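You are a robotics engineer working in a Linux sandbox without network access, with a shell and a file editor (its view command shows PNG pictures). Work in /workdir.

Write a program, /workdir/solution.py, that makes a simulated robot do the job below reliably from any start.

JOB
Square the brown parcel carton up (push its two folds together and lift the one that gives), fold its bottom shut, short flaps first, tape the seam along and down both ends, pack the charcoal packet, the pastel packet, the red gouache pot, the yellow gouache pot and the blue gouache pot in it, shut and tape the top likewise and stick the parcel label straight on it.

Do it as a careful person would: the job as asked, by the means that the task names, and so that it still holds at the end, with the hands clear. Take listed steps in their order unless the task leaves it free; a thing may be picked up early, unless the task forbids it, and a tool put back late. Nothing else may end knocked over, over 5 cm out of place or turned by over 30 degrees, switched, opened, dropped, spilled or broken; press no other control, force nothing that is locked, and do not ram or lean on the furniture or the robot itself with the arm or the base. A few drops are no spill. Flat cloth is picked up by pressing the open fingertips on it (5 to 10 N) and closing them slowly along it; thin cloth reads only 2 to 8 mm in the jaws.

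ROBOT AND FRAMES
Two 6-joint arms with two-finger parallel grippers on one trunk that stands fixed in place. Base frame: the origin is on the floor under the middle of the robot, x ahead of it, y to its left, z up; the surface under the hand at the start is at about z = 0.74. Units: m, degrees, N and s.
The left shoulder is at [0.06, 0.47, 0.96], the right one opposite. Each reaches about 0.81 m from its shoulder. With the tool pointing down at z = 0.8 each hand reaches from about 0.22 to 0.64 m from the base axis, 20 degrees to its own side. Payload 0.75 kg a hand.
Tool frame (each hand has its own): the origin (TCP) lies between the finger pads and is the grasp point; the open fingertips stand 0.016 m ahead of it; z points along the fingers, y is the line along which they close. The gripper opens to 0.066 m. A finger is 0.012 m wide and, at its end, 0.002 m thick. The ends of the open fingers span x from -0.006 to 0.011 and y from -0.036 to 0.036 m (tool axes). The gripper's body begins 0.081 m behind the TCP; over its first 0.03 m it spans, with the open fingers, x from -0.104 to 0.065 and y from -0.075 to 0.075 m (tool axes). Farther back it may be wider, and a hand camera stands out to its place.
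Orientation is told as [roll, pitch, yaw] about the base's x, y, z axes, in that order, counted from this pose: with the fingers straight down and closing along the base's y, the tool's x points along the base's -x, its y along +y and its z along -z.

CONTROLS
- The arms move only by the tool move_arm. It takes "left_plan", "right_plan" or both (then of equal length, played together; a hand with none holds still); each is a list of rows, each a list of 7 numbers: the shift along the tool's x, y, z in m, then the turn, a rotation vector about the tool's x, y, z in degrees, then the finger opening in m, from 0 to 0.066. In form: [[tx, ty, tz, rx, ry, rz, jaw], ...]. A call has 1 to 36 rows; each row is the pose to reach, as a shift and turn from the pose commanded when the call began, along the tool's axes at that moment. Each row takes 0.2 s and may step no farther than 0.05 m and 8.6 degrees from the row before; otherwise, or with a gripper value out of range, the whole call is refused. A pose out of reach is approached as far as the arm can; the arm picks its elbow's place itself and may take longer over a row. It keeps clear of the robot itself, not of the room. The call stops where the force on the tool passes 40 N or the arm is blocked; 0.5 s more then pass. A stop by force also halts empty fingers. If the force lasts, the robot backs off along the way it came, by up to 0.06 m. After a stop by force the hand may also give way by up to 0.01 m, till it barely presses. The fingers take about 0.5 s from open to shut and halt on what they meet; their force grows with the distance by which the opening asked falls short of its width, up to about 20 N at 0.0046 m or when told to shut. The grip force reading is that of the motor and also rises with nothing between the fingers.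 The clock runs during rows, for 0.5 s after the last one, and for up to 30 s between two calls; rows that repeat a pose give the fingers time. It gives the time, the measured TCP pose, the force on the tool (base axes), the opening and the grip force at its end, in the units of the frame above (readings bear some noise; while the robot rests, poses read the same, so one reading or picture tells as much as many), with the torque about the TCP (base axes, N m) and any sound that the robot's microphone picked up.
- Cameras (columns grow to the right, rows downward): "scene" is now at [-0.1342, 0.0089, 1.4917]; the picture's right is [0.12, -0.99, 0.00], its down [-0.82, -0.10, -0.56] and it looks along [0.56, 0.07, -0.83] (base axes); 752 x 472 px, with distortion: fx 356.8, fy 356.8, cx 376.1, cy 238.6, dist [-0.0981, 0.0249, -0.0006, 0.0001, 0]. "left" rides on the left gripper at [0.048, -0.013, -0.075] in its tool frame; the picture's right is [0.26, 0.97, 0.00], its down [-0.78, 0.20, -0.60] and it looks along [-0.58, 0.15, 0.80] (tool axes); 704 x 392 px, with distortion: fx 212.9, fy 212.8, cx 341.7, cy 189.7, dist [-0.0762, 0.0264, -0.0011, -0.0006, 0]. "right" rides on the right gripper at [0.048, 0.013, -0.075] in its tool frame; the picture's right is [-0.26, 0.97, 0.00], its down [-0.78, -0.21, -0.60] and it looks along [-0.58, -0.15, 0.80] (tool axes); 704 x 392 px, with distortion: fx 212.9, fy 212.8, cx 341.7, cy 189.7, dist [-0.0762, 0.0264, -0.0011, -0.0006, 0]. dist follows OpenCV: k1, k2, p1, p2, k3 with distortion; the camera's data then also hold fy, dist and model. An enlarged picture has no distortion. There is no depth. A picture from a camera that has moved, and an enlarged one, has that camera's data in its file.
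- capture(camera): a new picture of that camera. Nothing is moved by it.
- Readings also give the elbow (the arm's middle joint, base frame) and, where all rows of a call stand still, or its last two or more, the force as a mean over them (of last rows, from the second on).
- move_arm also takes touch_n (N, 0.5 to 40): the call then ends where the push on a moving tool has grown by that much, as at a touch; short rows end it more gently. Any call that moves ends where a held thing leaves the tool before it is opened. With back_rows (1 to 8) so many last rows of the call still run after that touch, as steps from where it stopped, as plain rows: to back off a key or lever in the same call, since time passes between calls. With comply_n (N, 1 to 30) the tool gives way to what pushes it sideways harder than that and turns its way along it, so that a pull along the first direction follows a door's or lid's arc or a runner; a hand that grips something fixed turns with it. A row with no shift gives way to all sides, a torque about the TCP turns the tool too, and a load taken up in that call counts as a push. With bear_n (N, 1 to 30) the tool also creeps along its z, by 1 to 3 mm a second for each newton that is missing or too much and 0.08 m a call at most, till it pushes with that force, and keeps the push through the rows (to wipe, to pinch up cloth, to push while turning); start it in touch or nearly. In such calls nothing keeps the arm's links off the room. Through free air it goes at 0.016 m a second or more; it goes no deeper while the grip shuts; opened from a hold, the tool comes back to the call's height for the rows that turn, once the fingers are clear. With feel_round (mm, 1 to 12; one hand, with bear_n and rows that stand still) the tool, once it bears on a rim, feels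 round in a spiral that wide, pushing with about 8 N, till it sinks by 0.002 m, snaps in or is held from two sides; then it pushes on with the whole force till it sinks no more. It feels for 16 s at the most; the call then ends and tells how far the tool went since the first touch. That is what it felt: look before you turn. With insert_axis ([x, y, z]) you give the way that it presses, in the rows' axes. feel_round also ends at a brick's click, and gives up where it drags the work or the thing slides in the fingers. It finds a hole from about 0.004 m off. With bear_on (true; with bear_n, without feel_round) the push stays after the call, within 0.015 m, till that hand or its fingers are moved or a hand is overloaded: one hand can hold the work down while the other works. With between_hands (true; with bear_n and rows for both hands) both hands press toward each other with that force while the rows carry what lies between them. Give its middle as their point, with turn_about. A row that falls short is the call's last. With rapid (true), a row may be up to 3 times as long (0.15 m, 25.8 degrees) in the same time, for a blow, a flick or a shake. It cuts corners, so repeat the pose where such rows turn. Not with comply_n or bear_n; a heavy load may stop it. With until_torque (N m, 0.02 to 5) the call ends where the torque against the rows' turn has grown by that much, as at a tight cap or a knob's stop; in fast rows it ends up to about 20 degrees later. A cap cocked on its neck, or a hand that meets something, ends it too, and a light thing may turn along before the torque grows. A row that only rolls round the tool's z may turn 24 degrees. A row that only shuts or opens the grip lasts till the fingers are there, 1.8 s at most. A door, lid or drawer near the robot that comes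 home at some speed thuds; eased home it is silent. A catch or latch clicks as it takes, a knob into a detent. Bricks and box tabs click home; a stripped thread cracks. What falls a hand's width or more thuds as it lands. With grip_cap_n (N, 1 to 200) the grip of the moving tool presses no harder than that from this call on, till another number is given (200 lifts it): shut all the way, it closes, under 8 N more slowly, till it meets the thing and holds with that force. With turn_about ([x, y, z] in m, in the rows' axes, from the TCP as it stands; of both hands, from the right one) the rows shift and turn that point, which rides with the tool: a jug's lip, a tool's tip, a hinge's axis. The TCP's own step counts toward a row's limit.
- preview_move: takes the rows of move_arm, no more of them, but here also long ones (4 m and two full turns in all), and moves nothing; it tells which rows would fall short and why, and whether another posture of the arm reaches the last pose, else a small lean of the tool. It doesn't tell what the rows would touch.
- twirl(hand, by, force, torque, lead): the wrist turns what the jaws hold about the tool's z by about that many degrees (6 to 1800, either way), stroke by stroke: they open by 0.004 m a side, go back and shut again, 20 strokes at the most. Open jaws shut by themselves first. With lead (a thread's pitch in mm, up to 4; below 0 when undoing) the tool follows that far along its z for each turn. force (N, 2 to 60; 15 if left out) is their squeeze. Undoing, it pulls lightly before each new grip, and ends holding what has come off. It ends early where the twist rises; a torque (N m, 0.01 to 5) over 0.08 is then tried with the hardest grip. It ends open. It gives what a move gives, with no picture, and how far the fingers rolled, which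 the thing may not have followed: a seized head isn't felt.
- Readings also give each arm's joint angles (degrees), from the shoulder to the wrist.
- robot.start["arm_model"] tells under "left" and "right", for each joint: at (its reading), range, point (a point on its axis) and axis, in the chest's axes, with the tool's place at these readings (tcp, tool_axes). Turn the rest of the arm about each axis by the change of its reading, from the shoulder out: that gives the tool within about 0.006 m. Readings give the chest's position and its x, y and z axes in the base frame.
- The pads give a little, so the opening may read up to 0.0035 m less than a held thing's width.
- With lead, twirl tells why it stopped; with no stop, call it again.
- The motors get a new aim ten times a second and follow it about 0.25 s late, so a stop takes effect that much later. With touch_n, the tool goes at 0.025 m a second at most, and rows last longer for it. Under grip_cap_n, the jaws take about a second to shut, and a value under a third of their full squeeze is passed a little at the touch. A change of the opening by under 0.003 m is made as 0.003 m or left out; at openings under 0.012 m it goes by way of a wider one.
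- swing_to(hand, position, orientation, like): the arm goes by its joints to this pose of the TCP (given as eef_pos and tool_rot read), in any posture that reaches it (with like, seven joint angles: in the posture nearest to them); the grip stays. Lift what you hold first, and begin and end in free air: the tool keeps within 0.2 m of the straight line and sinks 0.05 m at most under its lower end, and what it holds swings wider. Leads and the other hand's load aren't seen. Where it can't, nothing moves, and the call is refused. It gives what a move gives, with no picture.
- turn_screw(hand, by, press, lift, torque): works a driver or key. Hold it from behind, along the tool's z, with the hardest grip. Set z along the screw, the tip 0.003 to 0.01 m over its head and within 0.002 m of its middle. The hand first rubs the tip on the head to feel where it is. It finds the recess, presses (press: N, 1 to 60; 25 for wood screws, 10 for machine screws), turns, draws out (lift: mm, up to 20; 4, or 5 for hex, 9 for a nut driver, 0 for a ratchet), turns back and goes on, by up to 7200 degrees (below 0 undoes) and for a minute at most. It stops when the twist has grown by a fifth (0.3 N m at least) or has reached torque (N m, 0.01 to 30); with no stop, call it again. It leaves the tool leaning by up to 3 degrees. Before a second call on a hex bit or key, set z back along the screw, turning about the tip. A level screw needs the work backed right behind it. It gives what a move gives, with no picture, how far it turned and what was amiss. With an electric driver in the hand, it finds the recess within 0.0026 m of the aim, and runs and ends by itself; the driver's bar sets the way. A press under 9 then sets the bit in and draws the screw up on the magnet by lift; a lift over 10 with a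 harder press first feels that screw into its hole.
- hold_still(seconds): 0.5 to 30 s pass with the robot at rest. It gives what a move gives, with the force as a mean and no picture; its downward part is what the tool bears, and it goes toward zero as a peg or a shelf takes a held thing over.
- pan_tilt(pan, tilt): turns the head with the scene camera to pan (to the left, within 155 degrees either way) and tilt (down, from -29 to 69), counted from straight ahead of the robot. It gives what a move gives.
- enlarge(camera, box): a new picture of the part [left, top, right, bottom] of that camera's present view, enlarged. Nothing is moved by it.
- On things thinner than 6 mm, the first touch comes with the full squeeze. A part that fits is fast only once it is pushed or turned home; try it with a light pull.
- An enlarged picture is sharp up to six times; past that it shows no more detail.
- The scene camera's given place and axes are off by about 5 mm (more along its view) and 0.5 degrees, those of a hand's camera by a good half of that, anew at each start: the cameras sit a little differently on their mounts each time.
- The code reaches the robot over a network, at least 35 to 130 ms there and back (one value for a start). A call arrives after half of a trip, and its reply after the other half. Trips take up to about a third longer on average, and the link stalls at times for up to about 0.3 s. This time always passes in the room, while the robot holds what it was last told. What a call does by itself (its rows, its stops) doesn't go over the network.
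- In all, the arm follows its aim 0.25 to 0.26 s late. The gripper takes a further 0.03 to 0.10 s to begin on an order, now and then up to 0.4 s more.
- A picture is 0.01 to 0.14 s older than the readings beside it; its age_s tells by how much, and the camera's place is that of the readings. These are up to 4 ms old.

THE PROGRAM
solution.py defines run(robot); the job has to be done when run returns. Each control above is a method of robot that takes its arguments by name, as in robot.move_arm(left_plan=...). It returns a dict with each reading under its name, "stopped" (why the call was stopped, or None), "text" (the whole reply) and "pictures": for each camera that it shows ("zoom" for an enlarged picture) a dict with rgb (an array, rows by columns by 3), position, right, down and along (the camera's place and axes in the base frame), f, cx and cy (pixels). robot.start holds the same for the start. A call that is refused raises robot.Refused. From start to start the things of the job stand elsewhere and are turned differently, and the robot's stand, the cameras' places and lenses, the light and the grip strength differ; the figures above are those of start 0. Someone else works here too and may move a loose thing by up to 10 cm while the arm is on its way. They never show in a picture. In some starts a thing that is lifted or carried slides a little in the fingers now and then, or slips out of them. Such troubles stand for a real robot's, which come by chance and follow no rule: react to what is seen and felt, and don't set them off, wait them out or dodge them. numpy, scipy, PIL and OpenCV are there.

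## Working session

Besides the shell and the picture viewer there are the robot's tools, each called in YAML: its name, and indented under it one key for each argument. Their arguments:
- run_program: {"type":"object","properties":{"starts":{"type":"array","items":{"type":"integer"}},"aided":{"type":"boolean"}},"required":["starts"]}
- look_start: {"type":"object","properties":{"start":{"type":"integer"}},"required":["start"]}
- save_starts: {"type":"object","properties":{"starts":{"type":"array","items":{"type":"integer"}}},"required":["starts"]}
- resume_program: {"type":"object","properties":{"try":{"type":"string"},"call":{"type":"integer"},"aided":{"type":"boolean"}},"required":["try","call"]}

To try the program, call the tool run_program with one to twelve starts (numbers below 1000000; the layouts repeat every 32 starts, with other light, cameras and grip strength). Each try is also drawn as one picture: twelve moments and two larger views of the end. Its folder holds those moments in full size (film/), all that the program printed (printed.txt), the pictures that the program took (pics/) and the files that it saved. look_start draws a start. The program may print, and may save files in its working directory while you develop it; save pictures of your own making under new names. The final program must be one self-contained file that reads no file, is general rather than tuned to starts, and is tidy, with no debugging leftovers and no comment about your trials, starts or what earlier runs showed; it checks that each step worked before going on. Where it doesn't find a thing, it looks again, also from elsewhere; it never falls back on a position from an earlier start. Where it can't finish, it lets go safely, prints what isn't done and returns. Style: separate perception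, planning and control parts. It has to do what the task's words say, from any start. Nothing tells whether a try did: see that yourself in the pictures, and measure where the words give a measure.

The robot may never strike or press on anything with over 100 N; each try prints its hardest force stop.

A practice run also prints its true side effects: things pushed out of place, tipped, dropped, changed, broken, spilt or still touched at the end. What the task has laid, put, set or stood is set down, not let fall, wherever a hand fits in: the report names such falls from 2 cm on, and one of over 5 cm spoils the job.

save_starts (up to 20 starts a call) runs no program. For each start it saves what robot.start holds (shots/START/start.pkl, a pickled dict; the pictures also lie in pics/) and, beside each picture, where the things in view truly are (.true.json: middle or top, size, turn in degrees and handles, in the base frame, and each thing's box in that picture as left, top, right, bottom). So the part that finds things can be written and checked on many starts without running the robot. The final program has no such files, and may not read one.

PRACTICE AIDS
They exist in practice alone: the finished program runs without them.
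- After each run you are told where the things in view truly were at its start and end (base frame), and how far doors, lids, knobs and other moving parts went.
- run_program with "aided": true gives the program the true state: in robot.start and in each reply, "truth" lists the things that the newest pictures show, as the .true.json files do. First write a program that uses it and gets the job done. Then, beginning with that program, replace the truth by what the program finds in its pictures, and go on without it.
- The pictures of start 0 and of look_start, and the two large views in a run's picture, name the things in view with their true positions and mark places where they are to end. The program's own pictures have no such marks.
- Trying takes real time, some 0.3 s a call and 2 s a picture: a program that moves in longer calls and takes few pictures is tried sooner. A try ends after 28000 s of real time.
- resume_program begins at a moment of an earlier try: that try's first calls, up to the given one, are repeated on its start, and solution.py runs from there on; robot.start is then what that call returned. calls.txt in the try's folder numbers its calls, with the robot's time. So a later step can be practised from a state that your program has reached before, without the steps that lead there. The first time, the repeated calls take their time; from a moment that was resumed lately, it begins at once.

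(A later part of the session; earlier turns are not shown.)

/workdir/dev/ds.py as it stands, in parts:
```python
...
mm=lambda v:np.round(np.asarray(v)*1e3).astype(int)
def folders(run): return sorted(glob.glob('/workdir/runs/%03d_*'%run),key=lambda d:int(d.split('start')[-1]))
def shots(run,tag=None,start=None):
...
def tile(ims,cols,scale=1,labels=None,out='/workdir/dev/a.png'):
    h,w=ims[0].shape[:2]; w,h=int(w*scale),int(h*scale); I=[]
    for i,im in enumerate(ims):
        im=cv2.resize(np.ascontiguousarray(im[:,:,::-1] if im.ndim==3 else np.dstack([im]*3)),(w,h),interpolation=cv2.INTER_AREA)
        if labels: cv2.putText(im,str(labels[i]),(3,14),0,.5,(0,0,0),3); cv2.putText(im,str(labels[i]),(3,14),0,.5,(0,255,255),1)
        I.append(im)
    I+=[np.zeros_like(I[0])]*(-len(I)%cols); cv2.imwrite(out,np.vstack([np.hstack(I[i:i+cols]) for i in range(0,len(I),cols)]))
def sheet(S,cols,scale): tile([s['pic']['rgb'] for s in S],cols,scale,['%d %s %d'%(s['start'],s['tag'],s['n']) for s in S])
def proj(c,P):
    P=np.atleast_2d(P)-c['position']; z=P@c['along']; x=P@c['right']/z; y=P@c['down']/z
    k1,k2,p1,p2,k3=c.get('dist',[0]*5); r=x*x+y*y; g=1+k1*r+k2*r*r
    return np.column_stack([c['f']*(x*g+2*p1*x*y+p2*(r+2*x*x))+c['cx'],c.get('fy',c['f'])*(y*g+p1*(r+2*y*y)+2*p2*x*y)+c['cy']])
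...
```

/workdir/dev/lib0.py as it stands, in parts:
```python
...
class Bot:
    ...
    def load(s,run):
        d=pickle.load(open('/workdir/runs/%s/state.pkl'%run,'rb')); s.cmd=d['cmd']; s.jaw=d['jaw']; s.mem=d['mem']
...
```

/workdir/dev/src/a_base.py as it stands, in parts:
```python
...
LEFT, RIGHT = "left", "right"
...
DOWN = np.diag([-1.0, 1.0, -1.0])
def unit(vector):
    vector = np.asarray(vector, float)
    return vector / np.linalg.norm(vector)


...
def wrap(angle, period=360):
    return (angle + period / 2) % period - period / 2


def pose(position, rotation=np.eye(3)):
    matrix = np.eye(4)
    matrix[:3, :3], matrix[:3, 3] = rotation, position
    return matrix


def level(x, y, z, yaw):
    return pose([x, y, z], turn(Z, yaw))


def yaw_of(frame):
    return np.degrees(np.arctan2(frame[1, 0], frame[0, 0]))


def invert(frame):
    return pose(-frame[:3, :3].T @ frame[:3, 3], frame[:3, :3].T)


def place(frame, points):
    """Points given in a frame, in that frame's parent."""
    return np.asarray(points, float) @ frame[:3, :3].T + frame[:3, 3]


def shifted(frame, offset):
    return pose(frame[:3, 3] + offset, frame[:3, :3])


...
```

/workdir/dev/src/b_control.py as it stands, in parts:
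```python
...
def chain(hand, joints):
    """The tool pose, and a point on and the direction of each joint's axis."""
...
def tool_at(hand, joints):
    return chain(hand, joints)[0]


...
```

run_program:
  starts: [5,9,13]
  aided: true

```text
start 5: the program ran to its end; ended at 678 s after 197 calls; force stops 0; side effects: none; picture: runs/044_start5/film.png
truly, at the start (base frame, m): charcoal packet middle [0.528, 0.525, 0.76], turned -59.0 degrees; brown parcel carton inside top [0.344, 0.167, 0.828], turned -107.0 degrees; pastel packet middle [0.456, 0.481, 0.759], turned -59.0 degrees; red gouache pot middle [0.338, 0.357, 0.774], turned -59.0 degrees; yellow gouache pot middle [0.291, 0.434, 0.774], turned -59.0 degrees; blue gouache pot middle [0.379, 0.434, 0.774], turned -59.0 degrees; parcel label middle [0.418, -0.401, 0.815], turned -92.0 degrees; brown parcel carton back bottom flap middle [0.248, 0.018, 0.752], turned to 0.0 degrees (shut 90.0, open 0.0); brown parcel carton back wall middle [0.338, -0.009, 0.752], turned to 178.0 degrees (shut 90.0, open 0.0); brown parcel carton back top flap middle [0.428, -0.036, 0.752], turned to 0.0 degrees (shut 90.0, open 0.0); brown parcel carton front bottom flap middle [0.297, 0.181, 0.742], turned to 0.0 degrees (shut 90.0, open 0.0); brown parcel carton left bottom flap middle [0.311, 0.213, 0.749], turned to 0.0 degrees (shut 90.0, open 0.0); brown parcel carton left wall middle [0.397, 0.187, 0.749], turned to 2.0 degrees (shut 90.0, open 0.0); brown parcel carton front top flap middle [0.477, 0.127, 0.742], turned to 0.0 degrees (shut 90.0, open 0.0); brown parcel carton left top flap middle [0.483, 0.161, 0.749], turned to 0.0 degrees (shut 90.0, open 0.0); parcel goods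 board middle [0.421, 0.46, 0.744], turned -59.0 degrees
truly, at the end (base frame, m): charcoal packet middle [0.528, 0.525, 0.76], turned -59.0 degrees; brown parcel carton inside top [0.344, 0.167, 0.828], turned -107.0 degrees; pastel packet middle [0.466, 0.47, 0.759], turned -63.0 degrees; red gouache pot middle [0.338, 0.357, 0.774], turned -59.0 degrees; yellow gouache pot middle [0.291, 0.434, 0.774], turned -59.0 degrees; blue gouache pot middle [0.379, 0.434, 0.774], turned -59.0 degrees; parcel label middle [0.418, -0.401, 0.815], turned -92.0 degrees; label feeder middle [0.444, -0.402, 0.777], turned -92.0 degrees
truly, parts that move: brown parcel carton back bottom flap turns from 90 (shut) to 0 (open) degrees: 0 at the start, 0 to 0 on the way, 0 at the end; brown parcel carton back wall turns from 90 (shut) to 0 (open) degrees: 178 at the start, 178 to 178 on the way, 178 at the end; brown parcel carton back top flap turns from 90 (shut) to 0 (open) degrees: 0 at the start, 0 to 0 on the way, 0 at the end; brown parcel carton front bottom flap turns from 90 (shut) to 0 (open) degrees: 0 at the start, 0 to 0 on the way, 0 at the end; brown parcel carton left bottom flap turns from 90 (shut) to 0 (open) degrees: 0 at the start, 0 to 0 on the way, 0 at the end; brown parcel carton left wall turns from 90 (shut) to 0 (open) degrees: 2 at the start, 2 to 2 on the way, 2 at the end; brown parcel carton front top flap turns from 90 (shut) to 0 (open) degrees: 0 at the start, 0 to 0 on the way, 0 at the end; brown parcel carton left top flap turns from 90 (shut) to 0 (open) degrees: 0 at the start, 0 to 0 on the way, 0 at the end

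start 9: the program ran to its end; ended at 686 s after 197 calls; force stops 0; side effects: none; picture: runs/044_start9/film.png
truly, at the start (base frame, m): brown parcel carton middle [0.339, 0.105, 0.742], turned -90.0 degrees; charcoal packet middle [0.316, 0.402, 0.76], turned 75.0 degrees; brown parcel carton inside top [0.294, 0.105, 0.828], turned -90.0 degrees; pastel packet middle [0.398, 0.38, 0.759], turned 75.0 degrees; red gouache pot middle [0.569, 0.38, 0.774], turned 75.0 degrees; yellow gouache pot middle [0.545, 0.293, 0.774], turned 75.0 degrees; blue gouache pot middle [0.485, 0.356, 0.774], turned 75.0 degrees; parcel label middle [0.481, -0.475, 0.815], turned -80.0 degrees; brown parcel carton back wall middle [0.339, -0.064, 0.752], turned to 178.0 degrees (shut 90.0, open 0.0); brown parcel carton back top flap middle [0.433, -0.064, 0.752], turned to 0.0 degrees (shut 90.0, open 0.0); brown parcel carton back bottom flap middle [0.245, -0.065, 0.752], turned to 0.0 degrees (shut 90.0, open 0.0); brown parcel carton left wall middle [0.339, 0.141, 0.749], turned to 2.0 degrees (shut 90.0, open 0.0); brown parcel carton front top flap middle [0.433, 0.106, 0.742], turned to 0.0 degrees (shut 90.0, open 0.0); brown parcel carton left top flap middle [0.429, 0.141, 0.749], turned to 0.0 degrees (shut 90.0, open 0.0); brown parcel carton front bottom flap middle [0.245, 0.105, 0.742], turned to 0.0 degrees (shut 90.0, open 0.0); brown parcel carton left bottom flap middle [0.249, 0.14, 0.749], turned to 0.0 degrees (shut 90.0, open 0.0)
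truly, at the end (base frame, m): charcoal packet middle [0.316, 0.402, 0.76], turned 75.0 degrees; brown parcel carton inside top [0.294, 0.105, 0.828], turned -90.0 degrees; pastel packet middle [0.401, 0.386, 0.759], turned 77.0 degrees; red gouache pot middle [0.569, 0.38, 0.774], turned 75.0 degrees; yellow gouache pot middle [0.546, 0.293, 0.774], turned 75.0 degrees; blue gouache pot middle [0.485, 0.356, 0.774], turned 75.0 degrees; parcel label middle [0.481, -0.475, 0.815], turned -80.0 degrees; red tape gun middle [0.408, -0.287, 0.769], turned 2.0 degrees; label feeder middle [0.507, -0.47, 0.777], turned -80.0 degrees
truly, parts that move: brown parcel carton back wall turns from 90 (shut) to 0 (open) degrees: 178 at the start, 178 to 178 on the way, 178 at the end; brown parcel carton back top flap turns from 90 (shut) to 0 (open) degrees: 0 at the start, 0 to 0 on the way, 0 at the end; brown parcel carton back bottom flap turns from 90 (shut) to 0 (open) degrees: 0 at the start, 0 to 0 on the way, 0 at the end; brown parcel carton left wall turns from 90 (shut) to 0 (open) degrees: 2 at the start, 2 to 2 on the way, 2 at the end; brown parcel carton front top flap turns from 90 (shut) to 0 (open) degrees: 0 at the start, 0 to 0 on the way, 0 at the end; brown parcel carton left top flap turns from 90 (shut) to 0 (open) degrees: 0 at the start, 0 to 0 on the way, 0 at the end; brown parcel carton front bottom flap turns from 90 (shut) to 0 (open) degrees: 0 at the start, 0 to 0 on the way, 0 at the end; brown parcel carton left bottom flap turns from 90 (shut) to 0 (open) degrees: 0 at the start, 0 to 0 on the way, 0 at the end

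start 13: the program ran to its end; ended at 688 s after 197 calls; force stops 0; side effects: none; picture: runs/044_start13/film.png
truly, at the start (base frame, m): charcoal packet middle [0.529, 0.479, 0.76], turned -47.0 degrees; brown parcel carton inside top [0.342, 0.083, 0.828], turned -88.0 degrees; pastel packet middle [0.467, 0.421, 0.759], turned -47.0 degrees; red gouache pot middle [0.377, 0.276, 0.774], turned -47.0 degrees; yellow gouache pot middle [0.316, 0.341, 0.774], turned -47.0 degrees; blue gouache pot middle [0.401, 0.36, 0.774], turned -47.0 degrees; parcel label middle [0.48, -0.47, 0.815], turned -72.0 degrees; brown parcel carton back wall middle [0.394, -0.085, 0.752], turned to 178.0 degrees (shut 90.0, open 0.0); brown parcel carton back bottom flap middle [0.3, -0.089, 0.752], turned to 0.0 degrees (shut 90.0, open 0.0); brown parcel carton front bottom flap middle [0.293, 0.081, 0.742], turned to 0.0 degrees (shut 90.0, open 0.0); brown parcel carton left wall middle [0.385, 0.12, 0.749], turned to 2.0 degrees (shut 90.0, open 0.0); brown parcel carton left bottom flap middle [0.296, 0.116, 0.749], turned to 0.0 degrees (shut 90.0, open 0.0); brown parcel carton back top flap middle [0.488, -0.081, 0.752], turned to 0.0 degrees (shut 90.0, open 0.0); brown parcel carton front top flap middle [0.481, 0.089, 0.742], turned to 0.0 degrees (shut 90.0, open 0.0); brown parcel carton left top flap middle [0.475, 0.124, 0.749], turned to 0.0 degrees (shut 90.0, open 0.0); parcel goods board middle [0.438, 0.394, 0.744], turned -47.0 degrees
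truly, at the end (base frame, m): brown parcel carton middle [0.387, 0.085, 0.742], turned -88.0 degrees; charcoal packet middle [0.529, 0.479, 0.76], turned -47.0 degrees; brown parcel carton inside top [0.342, 0.083, 0.828], turned -88.0 degrees; pastel packet middle [0.467, 0.422, 0.759], turned -46.0 degrees; red gouache pot middle [0.377, 0.276, 0.774], turned -47.0 degrees; yellow gouache pot middle [0.316, 0.341, 0.774], turned -47.0 degrees; blue gouache pot middle [0.401, 0.36, 0.774], turned -47.0 degrees; parcel label middle [0.48, -0.47, 0.815], turned -72.0 degrees
truly, parts that move: brown parcel carton back wall turns from 90 (shut) to 0 (open) degrees: 178 at the start, 178 to 178 on the way, 178 at the end; brown parcel carton back bottom flap turns from 90 (shut) to 0 (open) degrees: 0 at the start, 0 to 0 on the way, 0 at the end; brown parcel carton front bottom flap turns from 90 (shut) to 0 (open) degrees: 0 at the start, 0 to 0 on the way, 0 at the end; brown parcel carton left wall turns from 90 (shut) to 0 (open) degrees: 2 at the start, 2 to 2 on the way, 2 at the end; brown parcel carton left bottom flap turns from 90 (shut) to 0 (open) degrees: 0 at the start, 0 to 0 on the way, 0 at the end; brown parcel carton back top flap turns from 90 (shut) to 0 (open) degrees: 0 at the start, 0 to 0 on the way, 0 at the end; brown parcel carton front top flap turns from 90 (shut) to 0 (open) degrees: 0 at the start, 0 to 0 on the way, 0 at the end; brown parcel carton left top flap turns from 90 (shut) to 0 (open) degrees: 0 at the start, 0 to 0 on the way, 0 at the end
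```

```bash
cd /workdir && cat > dev/armfit.py <<'E'
exec(open('/workdir/dev/ds.py').read())
def torque(hand,q):
    tool,points,axes=chain(hand,q); shoulder,elbow,wrist=points[::2]
    lever=lambda p:-np.cross(axes,p-points)[:,2]
    return 0.8*lever((shoulder+elbow)/2)*[1,1,0,0,0,0]+.7*lever((elbow+wrist)/2)*[1,1,1,0,0,0]+lever(.55*wrist+.45*tool[:3,3])
def data(d):
    out=[]
    for n,name,kw,r,w in pickle.load(open(d+'/log.pkl','rb')):
        if kw.get('mark'):
            t=[t for t in r['truth'] if t['name']=='pastel packet']
            if not t: continue
            T=pose(r['left_eef_pos'],Rotation.from_euler('xyz',r['left_tool_rot'],degrees=True).as_matrix()@DOWN)
            out.append((T,np.delete(r['left_joint angles'],2),t[0]))
    return out
if __name__=='__main__':
  for d in folders(44):
    D=data(d); print(d,len(D))
    print(np.array([np.r_[mm(place(invert(T),t['centre']))] for T,q,t in D]).T)
    for mode in ('none','off','off+flex','off+back','off+flex+back'):
        def res(v):
            o=[]
            for T,q,t in D:
                tq=torque(LEFT,q); dq=v[6:12]*('off' in mode)+v[12:18]*tq*('flex' in mode)+v[18:24]*np.tanh(tq/.004)*('back' in mode)
                P=tool_at(LEFT,q+dq)@invert(tool_at(LEFT,q))@T@pose(v[:3]/1e3,turn_(v[3:6]))
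                R=P[:3,:3]@DOWN
                o.append(np.r_[(P[:3,3]-t['centre'])*1e3, np.degrees(np.arccos(R[2,2]))-t['tilt'], (wrap(yaw_of(R)-t['yaw'],180))*np.hypot(R[0,0],R[1,0])])
            return np.r_[np.ravel(o),v[6:12]/20,v[12:]/50]
        turn_=lambda w:Rotation.from_rotvec(np.radians(w)).as_matrix()
        r=least_squares(res,np.zeros(24),loss='soft_l1'); e=r.fun[:len(D)*5].reshape(-1,5)
        print('%-14s'%mode,'rms',e.std(0).round(1),'obj',r.x[:6].round(1),'off',r.x[6:12].round(1),'flex',r.x[12:18].round(1),'back',r.x[18:].round(1))
E
python3 dev/armfit.py
```

```text
/workdir/runs/044_start5 26
[[-12 -22   0 -38 -37   5 -22   3 -12 -13 -32  -3  -5 -14 -14   6   1 -18 -21   3 -23  16 -13 -29  -4 -16]
 [-23  -3  -1 -10   1 -20  17  17   7 -10   6   3 -29  13   6   6 -27  25   2 -11  16   9  -9 -21   5   4]
 [  2  10  14  13  13  28  15  20  14  10  21  25  19  14  15  30  24  28  22  29  29  16  19  20  17  28]]
none           rms [10.3  5.8  7.5  3.7  2.9] obj [-11.2   1.2  20.4  -2.1   5.9   3.4] off [0. 0. 0. 0. 0. 0.] flex [0. 0. 0. 0. 0. 0.] back [0. 0. 0. 0. 0. 0.]
off            rms [1.8 2.3 2.6 2.1 1.7] obj [-8.4 -0.1 13.2 -0.9  6.9  2.3] off [ 1.9 -0.4  1.  -3.2 -2.7  2.4] flex [0. 0. 0. 0. 0. 0.] back [0. 0. 0. 0. 0. 0.]
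off+flex       rms [1.7 2.2 2.4 2.1 1.8] obj [-8.4 -0.  14.6 -0.6  6.9  0.6] off [ 1.8 -1.5  2.  -2.9 -2.7  0.6] flex [-0.   1.1 -2.3  6.   3.   0. ] back [0. 0. 0. 0. 0. 0.]
off+back       rms [1.8 2.3 2.6 2.1 1.7] obj [-8.4 -0.2 13.2 -0.9  6.9  2.4] off [ 1.9 -0.1  0.1 -3.2 -2.7  2.5] flex [-0. -0.  0.  0.  0.  0.] back [-0.  -0.3  0.8 -0.   0.   0. ]
off+flex+back  rms [1.6 2.2 2.3 2.1 1.8] obj [-8.5 -0.6 14.3 -0.8  6.8  3.9] off [ 1.8 -0.2  0.3 -3.  -2.7  3.8] flex [ 0.   1.  -2.5 11.2  1.9  0. ] back [-0.  -1.2  1.8 -0.4  0.   0. ]
/workdir/runs/044_start9 26
[[  1   3  -6   7   7 -10   7  -4   4   5   9   1   5  10   7   0   3  15  19   5  17  -8   6   8   2   8]
 [ 14  -3   1   8   1   3 -10  -7  -3   3   0  -4   9  -4  -3  -2   6  -6  -3   6  -9  -8   6   5  -3  -4]
 [  8   5   7   2   1  -3   1  -1   7   7   3   1   5   8   9   2   4   1   8   9   6  13  12  11  13   7]]
none           rms [4.3 4.2 5.2 3.3 3.5] obj [ 5.3 -0.5  6.  -1.  -6.2 -2. ] off [0. 0. 0. 0. 0. 0.] flex [0. 0. 0. 0. 0. 0.] back [0. 0. 0. 0. 0. 0.]
off            rms [3.3 3.  3.4 3.3 3. ] obj [ 4.5  0.4 12.3 -0.6 -5.7 -2.6] off [-1.  -0.8  0.6  1.7  0.2 -2.5] flex [0. 0. 0. 0. 0. 0.] back [0. 0. 0. 0. 0. 0.]
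off+flex       rms [3.3 3.  3.  3.3 3. ] obj [ 4.5  0.2 12.2 -0.9 -5.7 -7.7] off [-1.   0.2  0.4  1.6  0.2 -7.6] flex [ 0.  -1.2  0.3 -2.7 -0.3  0. ] back [0. 0. 0. 0. 0. 0.]
off+back       rms [3.3 2.9 3.3 3.3 3. ] obj [ 4.4  0.4 12.4 -0.7 -5.7 -4. ] off [-1.  -0.1  0.1  1.6  0.1 -3.9] flex [ 0. -0. -0.  0.  0. -0.] back [-0.  -0.7  0.5 -0.2  0.2  0. ]
off+flex+back  rms [3.3 2.9 3.  3.3 3. ] obj [ 4.3  0.6 12.3 -0.7 -5.7 -3.7] off [-1.   0.   0.1  1.7  0.1 -3.8] flex [-0.  -1.3 -0.8  8.2 -7.   0. ] back [-0.   0.2  0.8 -0.7  0.3  0. ]
/workdir/runs/044_start13 26
[[  8   1  -6   9   9   0   2  -2   3   4   8   0   5   1   5  -1   3  -3   0  -2   1  -8   3   9  -6  -3]
 [  4  -1  -1  -2  -4  10  -3  -1  -6   4  -7   4   9  -8  -3  -1  10 -10  -1   1  -1   2  -1   4   0   2]
 [ 11  10  13  10  11   7  10   8  12  12   9   9   9  13  12   7   9   7   9   7   7  11  10   9  13   9]]
none           rms [3.5 2.  2.6 0.9 0.6] obj [ 1.6 -0.9  9.6 -0.2 -0.8 -0.7] off [0. 0. 0. 0. 0. 0.] flex [0. 0. 0. 0. 0. 0.] back [0. 0. 0. 0. 0. 0.]
off            rms [0.6 0.8 0.7 0.4 0.4] obj [ 0.1 -0.2 10.5 -0.6 -1.1 -4.6] off [-0.6  0.4 -0.3  0.1  1.3 -4.5] flex [0. 0. 0. 0. 0. 0.] back [0. 0. 0. 0. 0. 0.]
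off+flex       rms [0.4 0.9 0.7 0.3 0.4] obj [ 0.1 -0.1 10.1 -0.7 -1.1 -1.8] off [-0.5  0.6 -0.8 -0.2  1.2 -1.6] flex [-0.  -0.2  1.2 -5.9  1.8  0. ] back [0. 0. 0. 0. 0. 0.]
off+back       rms [0.5 0.8 0.8 0.4 0.4] obj [ 0.1 -0.1 10.6 -0.6 -1.1  0.3] off [-0.5  0.  -0.   0.   1.2  0.4] flex [-0. -0. -0.  0. -0.  0.] back [-0.   0.3 -0.2 -0.1  0.1  0. ]
off+flex+back  rms [0.4 0.8 0.7 0.3 0.4] obj [ 0.1 -0.1 10.1 -0.7 -1.1 -3. ] off [-0.5  0.1 -0.1 -0.2  1.2 -2.8] flex [-0.  -0.1  1.3 -9.7  1.9  0. ] back [ 0.   0.4 -0.7  0.3  0.   0. ]
```

```bash
cd /workdir && cat > /tmp/a.py <<'E'
__name__='x'
exec(open('/workdir/dev/armfit.py').read())
turn_=lambda w:Rotation.from_rotvec(np.radians(w)).as_matrix()
for d in folders(44):
    D=data(d); N=len(D)
    # object may slide in the jaws (x,z shift, turn about y) as a sparse random walk
    def res(v):
        o=[]; w=np.cumsum(v[24:].reshape(N,3),0)
        for (T,q,t),s in zip(D,w):
            tq=torque(LEFT,q); dq=v[6:12]+v[12:18]*tq+v[18:24]*np.tanh(tq/.004)
            P=tool_at(LEFT,q+dq)@invert(tool_at(LEFT,q))@T@pose((v[:3]+[s[0],0,s[1]])/1e3,turn_(v[3:6]+[0,s[2],0]))
            R=P[:3,:3]@DOWN
            o.append(np.r_[(P[:3,3]-t['centre'])*1e3, np.degrees(np.arccos(R[2,2]))-t['tilt'], (wrap(yaw_of(R)-t['yaw'],180))*np.hypot(R[0,0],R[1,0])])
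        return np.r_[np.ravel(o),v[6:12]/6,v[12:18]/10,v[18:24]/1,v[24:]*3]
    r=least_squares(res,np.zeros(24+3*N),loss='cauchy',x_scale=1); e=r.fun[:N*5].reshape(-1,5); v=r.x
    print('rms',e.std(0).round(1),'obj',v[:6].round(1),'off',v[6:12].round(1),'flex',v[12:18].round(1),'back',v[18:24].round(1))
    print(np.cumsum(v[24:].reshape(N,3),0).T.round().astype(int))
print('torque ranges',np.array([torque(LEFT,q) for T,q,t in D]).min(0),np.array([torque(LEFT,q) for T,q,t in D]).max(0))
E
python3 /tmp/a.py
```

```text
rms [1.  1.1 1.7 0.5 0.5] obj [-8.3 -0.2 12.9 -0.3  0.6  1.4] off [ 1.8 -1.4  1.9 -2.7 -2.7  1.7] flex [ 0.   1.1 -2.2 12.   2.3  0. ] back [-0.  -0.   0.  -0.2 -0.   0. ]
[[ 0  0  0  0  0  0  0  0  0  0  0  0  0  0  0  0  0  0  0 -4 -4 -4 -4 -4 -4 -4]
 [ 0  0  0  0  0  0  0  0  0  0  0  1  3  3  3  3  3  3  3  5  5  5  5  5  5  5]
 [ 0  0  4  4  4  4  4  4  4  4  4  8  8  8  8  8  8  8  8  8  8  8  6  6  6  6]]
rms [0.8 0.5 1.3 0.7 0.6] obj [-3.5  0.2  8.6 -0.1  0.  -0.5] off [-0.9 -0.2  0.2  2.2  0.3 -1. ] flex [ 0.  -0.3  0.2  1.4 -0.9 -0. ] back [-0.  -0.   0.  -0.1 -0.   0. ]
[[  0   0   0   0   0   0   7   7   7   7   7   7  11  11  11  11  11  11  11  11  11   8   8   8   8   8]
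 [  0   0   0  -2  -2  -2  -2  -2   1   1   1   1   1   1   1   1   1   1   7   7   7   7   7   7   7   7]
 [  0   0   0   0   0   0  -4  -4  -4  -5  -5  -5  -5  -5  -5  -5  -5  -5  -9  -9  -9 -12 -13 -13 -13 -12]]
rms [0.4 0.8 0.6 0.3 0.4] obj [ 0.3 -0.1  9.7 -0.7 -1.  -0.2] off [-0.5  0.6 -0.8 -0.1  1.2  0. ] flex [-0.  -0.2  1.4 -7.9  1.4 -0. ] back [-0.   0.  -0.   0.2  0.  -0. ]
[[0 0 0 0 0 0 0 0 0 0 0 0 0 0 0 0 0 0 0 0 0 0 0 0 0 0]
 [0 0 0 0 0 0 0 0 0 0 0 0 0 0 0 0 0 0 0 0 0 0 0 0 1 1]
 [0 0 0 0 0 0 0 0 0 0 0 0 0 0 0 0 0 0 0 0 0 0 0 0 0 0]]
torque ranges [-0.     0.488  0.239 -0.077 -0.067 -0.   ] [-0.     0.962  0.437  0.004  0.089  0.   ]
```

```bash
cd /workdir && cat > /tmp/b.py <<'E'
exec(open('/workdir/dev/ds.py').read())
S=shots(44,'tip',5)
ims=[]
for s in S[:6]+S[12:18]:
    h=s['tag'][3:]; T=s['tool'][h]; w=s['width'][h]; im=s['pic']['rgb'].copy()
    for sg in(-1,1):
        p=proj(s['pic'],place(T,[[0,sg*w/2,.016]]))[0]; cv2.circle(im,tuple(int(x) for x in p),5,(255,0,0),2)
    ims.append(im)
tile(ims,4,.5)
E
python3 /tmp/b.py
```

```text
(no output)
```

View /workdir/dev/a.png

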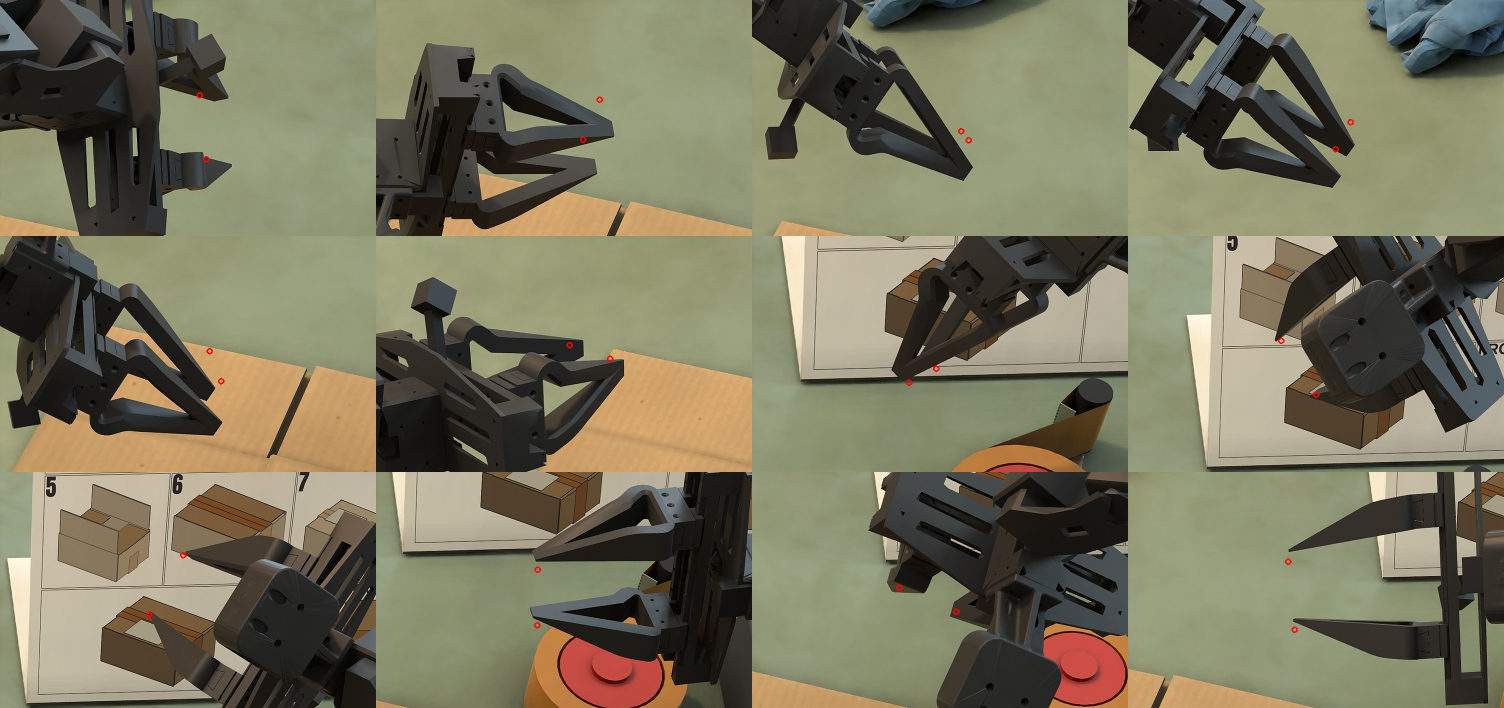

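```bash
cd /workdir
cat > /tmp/b.py <<'E'
exec(open('/workdir/dev/ds.py').read())
S=shots(42,'all')+shots(44,'all',[5,9])
sheet(S[:9],3,.68)
for s in S: print(s['start'],s['pic']['rgb'].shape,round(s['pic']['f']),np.median(s['pic']['rgb'][150:300,250:500].reshape(-1,3),0),list(s['pic']))
E
python3 /tmp/b.py | cut -c1-150 | tail -4
```

```text
12 (472, 752, 3) 319 [142. 130.  96.] ['position', 'right', 'down', 'along', 'f', 'cx', 'cy', 'fy', 'dist', 'model', 'age_s', 'rgb']
13 (472, 752, 3) 377 [161. 137. 100.] ['position', 'right', 'down', 'along', 'f', 'cx', 'cy', 'fy', 'dist', 'model', 'age_s', 'rgb']
5 (472, 752, 3) 421 [194. 163. 113.] ['position', 'right', 'down', 'along', 'f', 'cx', 'cy', 'fy', 'dist', 'model', 'age_s', 'rgb']
9 (472, 752, 3) 425 [166. 148. 106.] ['position', 'right', 'down', 'along', 'f', 'cx', 'cy', 'fy', 'dist', 'model', 'age_s', 'rgb']
```

View /workdir/dev/a.png

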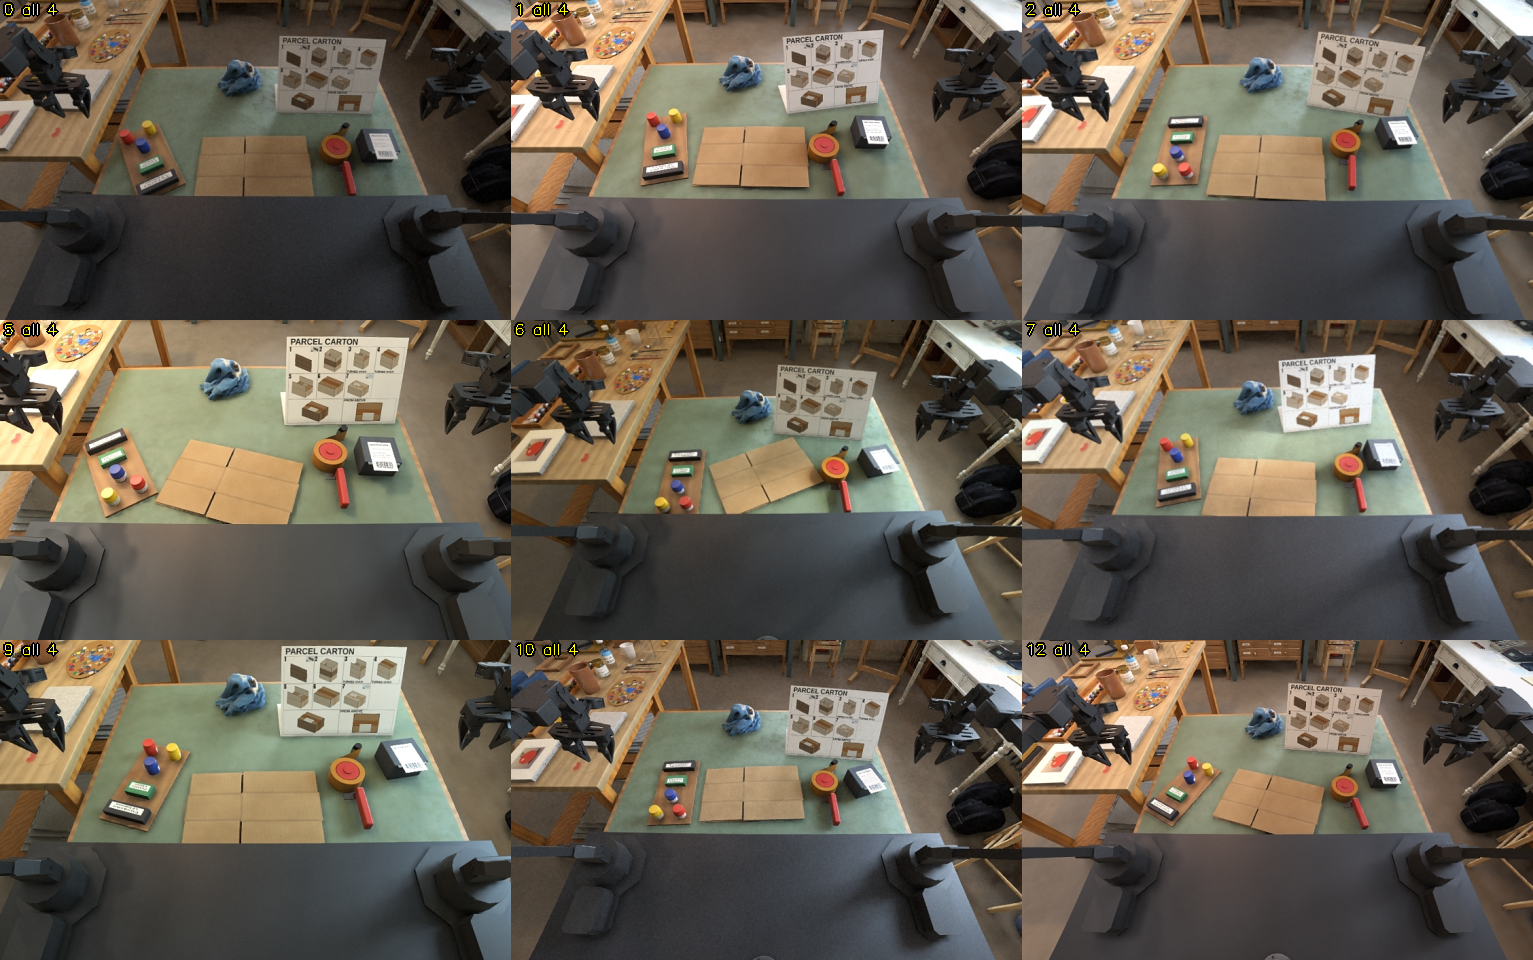

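```bash
cd /workdir && cat > /tmp/b.py <<'E'
exec(open('/workdir/dev/ds.py').read())
import collections
acc=collections.defaultdict(list)
def col(s,P,r=3):
    u,v=proj(s['pic'],P)[0].astype(int); return np.median(s['pic']['rgb'][max(v-r,0):v+r+1,max(u-r,0):u+r+1].reshape(-1,3),0)
for st in [0,1,2,5,6,7,9,10,12,13]:
    S={s['tag']:s for s in shots(42,None,st)}; T=S['gun']['truth']
    tab=np.median([col(S['flat'],[x,y,.74]) for x,y in[(.6,.1),(.62,.2),(.6,.28),(.62,.05),(.65,.15)]],0)
    tab0=np.median([col(S['all'],[x,y,.74],1) for x,y in[(.6,.1),(.62,.2),(.6,.28),(.62,.05),(.65,.15)]],0)
    print(st,tab,tab0,end=' | ')
    def add(n,c): t=np.log(c+4)-np.log(tab+4); acc[n].append([t.mean(),t[0]-t[1],t[1]-t[2]])
    def at(n,o): t=T[n]; return place(level(*t['centre'],t['yaw']),o)
    add('table gun',col(S['gun'],[.27,-.42,.74])); add('table goods',col(S['goods'],[.62,.5,.74]))
    add('carton',col(S['flat'],T['carton back wall']['centre']))
    for n in('red','yellow','blue'): add(n,col(S['goods'],at(n+' gouache pot',[0,0,.026])))
    add('charc',col(S['goods'],at('charcoal packet',[0,0,.012]))); add('pastel',col(S['goods'],at('pastel packet',[.036,0,.011]),1))
    if 'parcel goods board' in T: add('board',col(S['goods'],at('parcel goods board',[.07,0,.004])))
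    if 'red tape gun' in T: add('handle',col(S['gun'],at('red tape gun',[-.08,-.0155,.016]))); add('roll',col(S['gun'],at('red tape gun',[-.008,.0085,.025]),2)); add('rollside',col(S['gun'],at('red tape gun',[-.015,.025,0]),2));add('hub',col(S['gun'],at('red tape gun',[.036,.0085,.025])))
    add('label',col(S['gun'],at('parcel label',[.03,0.0,0]),1))
    add('deck',col(S['all'],[.1,0,.83]))
print()
for n,v in acc.items(): v=np.array(v); print('%-12s'%n,len(v),'light %.2f..%.2f  r-g %.2f..%.2f  g-b %.2f..%.2f'%tuple(np.ravel([v.min(0),v.max(0)],'F')))
tile([shots(42,t,st)[0]['pic']['rgb'] for st in(0,5) for t in('goods','gun')],2,1)
E
python3 /tmp/b.py
```

```text
0 [80. 88. 74.] [ 94. 101.  85.] | 1 [127. 130. 106.] [149. 152. 124.] | 2 [120. 129. 109.] [143. 153. 129.] | 5 [153. 159. 121.] [170. 178. 137.] | 6 [101. 116.  94.] [117. 133. 107.] | 7 [138. 149. 126.] [157. 169. 143.] | 9 [119. 136. 103.] [134. 153. 114.] | 10 [106. 121. 104.] [117. 133. 113.] | 12 [119. 124. 104.] [145. 150. 126.] | 13 [137. 143. 114.] [149. 155. 125.] | 
table gun    10 light -0.17..0.24  r-g -0.06..-0.02  g-b -0.14..-0.01
table goods  10 light -0.09..0.07  r-g -0.01..0.95  g-b -0.03..0.06
carton       10 light -0.14..0.13  r-g 0.28..0.36  g-b 0.08..0.22
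red          10 light -0.19..0.10  r-g 0.62..1.04  g-b -0.06..0.06
yellow       10 light 0.15..0.37  r-g 0.11..0.36  g-b 0.27..0.86
blue         10 light -0.22..0.07  r-g -0.04..0.14  g-b -0.70..-0.56
charc        10 light -0.55..0.73  r-g 0.04..0.18  g-b -0.26..-0.09
pastel       10 light -0.39..0.36  r-g -0.48..0.37  g-b -0.06..0.17
board        10 light -0.14..0.12  r-g 0.32..0.43  g-b 0.09..0.19
handle       10 light -0.99..0.19  r-g 0.70..1.11  g-b -0.15..0.11
roll         10 light -1.21..0.13  r-g 0.43..0.54  g-b 0.41..0.77
rollside     10 light -1.45..-1.19  r-g 0.46..0.59  g-b 0.55..0.85
hub          10 light -0.45..-0.05  r-g 0.89..1.16  g-b -0.20..-0.05
label        10 light -0.31..0.88  r-g 0.01..0.13  g-b -0.27..-0.14
deck         10 light -0.61..-0.42  r-g 0.09..0.14  g-b -0.24..-0.16
```

View /workdir/dev/a.png

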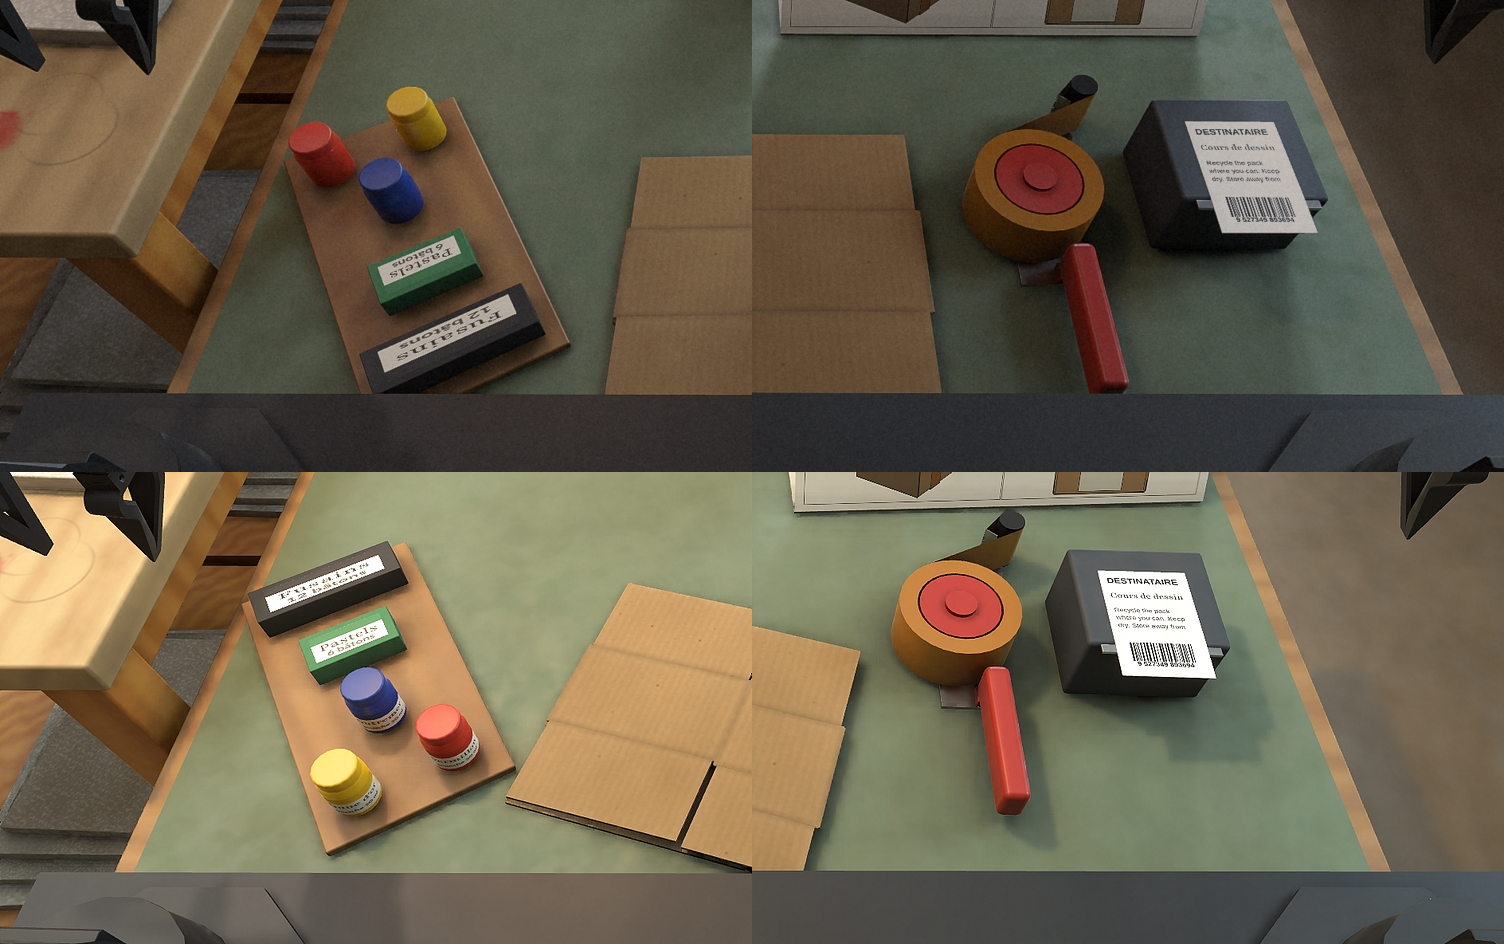

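```bash
cd /workdir && cat > dev/src/c_view.py <<'E'


# ======================================================================================
# Perception: pictures and shapes in them
# ======================================================================================

def ramp(values, low, high):
    """-1 below the low value, 1 above the high one."""
    return np.clip((values - low) / (high - low) * 2 - 1, -1, 1)


def all_of(*scores):
    return np.minimum.reduce(scores)


class View:
    """An undistorted picture. Its hues count from that of the table, which takes out the colour cast."""

    def __init__(self, picture, mount=np.eye(4), table_hue=(0.0, 0.0)):
        axes = np.column_stack([picture["right"], picture["down"], picture["along"]])
        self.told = pose(picture["position"], axes)
        self.camera = self.told @ mount
        self.focal, self.centre = picture["f"], np.array([picture["cx"], picture["cy"]])
        self.rgb = cv2.GaussianBlur(picture["rgb"].astype(np.float32), (0, 0), 0.8)
        logs = np.log(self.rgb + 4)
        self.light = logs.mean(axis=2)
        self.red = logs[..., 0] - logs[..., 1] - np.float32(table_hue[0])
        self.yellow = logs[..., 1] - logs[..., 2] - np.float32(table_hue[1])

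    def project(self, points, camera=None):
        local = place(invert(self.camera if camera is None else camera), points)
        return self.centre + self.focal * local[..., :2] / local[..., 2:]

    def on_level(self, pixels, height):
        """Where the rays through pixels meet a level plane."""
        flat = (np.asarray(pixels, float) - self.centre) / self.focal
        rays = np.concatenate([flat, np.ones_like(flat[..., :1])], axis=-1) @ self.camera[:3, :3].T
        return self.camera[:3, 3] + rays * (height - self.camera[2, 3]) / rays[..., 2:]

    def scale(self, point):
        """Pixels per metre at a point."""
        return self.focal / place(invert(self.camera), point)[2]

    def mask(self, solids):
        """The pixels covered by convex solids, each given by its corners."""
        mask = np.zeros(self.light.shape, np.uint8)
        for corners in solids:
            pixels = np.clip(self.project(corners), -4000, 4000)
            cv2.fillConvexPoly(mask, cv2.convexHull(np.round(pixels * 16).astype(np.int32)), 1, cv2.LINE_8, 4)
        return mask

    def sample(self, image, points):
        pixels = self.project(points)
        return map_coordinates(image, [pixels[..., 1], pixels[..., 0]], order=1, cval=0.0)
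E
cat > dev/tips.py <<'E'
exec(open('/workdir/dev/ds.py').read())
from scipy.optimize import minimize
G=np.array([-5.5,5.5,0,2,16, -11,11,0,8.5])
def finger(T,w,sg,G,back=.020):
    g=G/1e3
    P=[[x,sg*(w/2+y),g[4]] for x in g[:2] for y in g[2:4]]+[[x,sg*(w/2+y),g[4]-back] for x in g[5:7] for y in g[7:9]]
    return place(T,P)
def darkness(v):
    g=v.rgb[...,1]; lo,hi=np.percentile(g,[5,75]); return ramp(-g,-(lo+.75*(hi-lo)),-(lo+.35*(hi-lo))).astype(np.float32)
def template(v,T,w,sg,G):
    m=v.mask([finger(T,w,sg,G)]); long=v.mask([finger(T,w,s,G) for s in(-1,1)])
    k=int(.004*v.scale(T[:3,3])); ring=cv2.dilate(m,cv2.getStructuringElement(cv2.MORPH_ELLIPSE,(2*k+1,2*k+1)))
    a,b=v.project(place(T,[[0,sg*w/2,.016],[0,sg*w/2,-.002]])); yy,xx=np.indices(m.shape)
    front=((xx-b[0])*(a-b)[0]+(yy-b[1])*(a-b)[1])>0
    return ((m.astype(np.float32)-(ring&~long&1))*front).astype(np.float32)
def locate(v,T,w,G,dark):
    t=[template(v,T,w,sg,G) for sg in(-1,1)]; sc=v.scale(T[:3,3]); R=int(.03*sc); r=int(.004*sc)
    x,y,W,H=cv2.boundingRect(((t[0]!=0)|(t[1]!=0)).astype(np.uint8))
    pad=np.pad(dark,R); win=pad[y:y+H+2*R,x:x+W+2*R]
    C=[cv2.matchTemplate(win,a[y:y+H,x:x+W],cv2.TM_CCORR)/max(abs(a).sum(),1) for a in t]
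    j,i=np.unravel_index((C[0]+C[1])[r:-r,r:-r].argmax(),(2*(R-r)+1,)*2); out=[]
    for c in C:
        s=c[j:j+2*r+1,i:i+2*r+1]; b,a=np.unravel_index(s.argmax(),s.shape); out.append([i+a-R,j+b-R,s.max()])
    return np.array(out)
def good(s):
    v=View(s['pic']); h=s['tag'][3:]; T=s['tool'][h]; ray=unit(T[:3,3]-v.camera[:3,3])
    return abs(ray@T[:3,1])<.8 and abs(ray@T[:3,2])<.72
if __name__=='__main__':
    S=[s for s in shots(44,'tip') if good(s)]; print(len(S)); ims=[]
    V=[View(s['pic']) for s in S]; Dk=[darkness(v) for v in V]
    for it in range(2):
        Ls=[locate(v,s['tool'][s['tag'][3:]],s['width'][s['tag'][3:]],G,d) for s,v,d in zip(S,V,Dk)]
        print(np.array([l[:,2].min() for l in Ls]).round(2))
        def cost(g):
            tot=0
            for s,v,d,l in zip(S,V,Dk,Ls):
                if l[:,2].min()<.6: continue
                h=s['tag'][3:]; T=s['tool'][h]; w=s['width'][h]
                c=v.centre; v.centre=c+l[:,:2].mean(0)
                m=v.mask([finger(T,w,sg,g) for sg in(-1,1)]); a,b=v.project(place(T,[[0,0,.016],[0,0,-.002]])); v.centre=c
                if 'front' not in s or s['it']!=it:
                    s['it']=it; s['front']=d*v.mask([place(shifted(T,(l[:,:2].mean(0)/v.scale(T[:3,3]))@v.camera[:3,:2].T),list(itertools.product((-.016,.016),(-.04,.04),(.002,.03))))])
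                tot+=cv2.sumElems(cv2.multiply(s['front'],m.astype(np.float32)))[0]
            return -tot
        free=[0,1,2,3,5,6,7,8]
        def full(x): g=G.copy(); g[free]=x; return g
        r=minimize(lambda x:cost(full(x)),G[free],method='Nelder-Mead',options=dict(initial_simplex=G[free]+np.r_[np.zeros((1,8)),np.eye(8)*1.5],maxfev=250)); G=full(r.x); print(G.round(1))
    for s,v,l in list(zip(S,V,Ls))[:20]:
        h=s['tag'][3:]; T=s['tool'][h]; w=s['width'][h]; im=s['pic']['rgb'].copy()
        for sg,o in zip((-1,1),l): cv2.polylines(im,[cv2.convexHull((v.project(finger(T,w,sg,G))+o[:2]).round().astype(np.int32))],True,(255,0,0),1)
        c=(v.project(T[:3,3])+l[:,:2].mean(0)).astype(int); ims.append(np.pad(im,((200,200),(200,200),(0,0)))[c[1]+60:c[1]+340,c[0]+60:c[0]+340])
    tile(ims,5,1)
E
python3 dev/tips.py
```

```text
48
[0.73 0.68 0.66 0.78 0.86 0.8  0.85 0.21 0.26 0.35 0.79 0.75 0.33 0.86 0.72 0.84 0.29 0.57 0.51 0.63 0.62 0.49 0.84 0.36 0.1  0.17 0.78 0.8  0.71 0.85 0.86 0.75 0.39 0.62 0.57 0.65 0.82 0.24 0.81
 0.57 0.71 0.35 0.76 0.74 0.78 0.83 0.84 0.85]
[ -4.8   5.9   0.5   1.   16.  -11.4   8.9   0.6  11.7]
[0.77 0.72 0.66 0.79 0.87 0.83 0.92 0.07 0.31 0.38 0.86 0.84 0.35 0.93 0.74 0.91 0.3  0.58 0.54 0.61 0.61 0.5  0.88 0.34 0.07 0.21 0.83 0.85 0.78 0.9  0.91 0.79 0.38 0.62 0.57 0.64 0.81 0.26 0.84
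 0.68 0.82 0.37 0.82 0.85 0.8  0.94 0.91 0.93]
[ -4.6   5.5   0.5   1.   16.  -11.    8.8   0.5  12. ]
```

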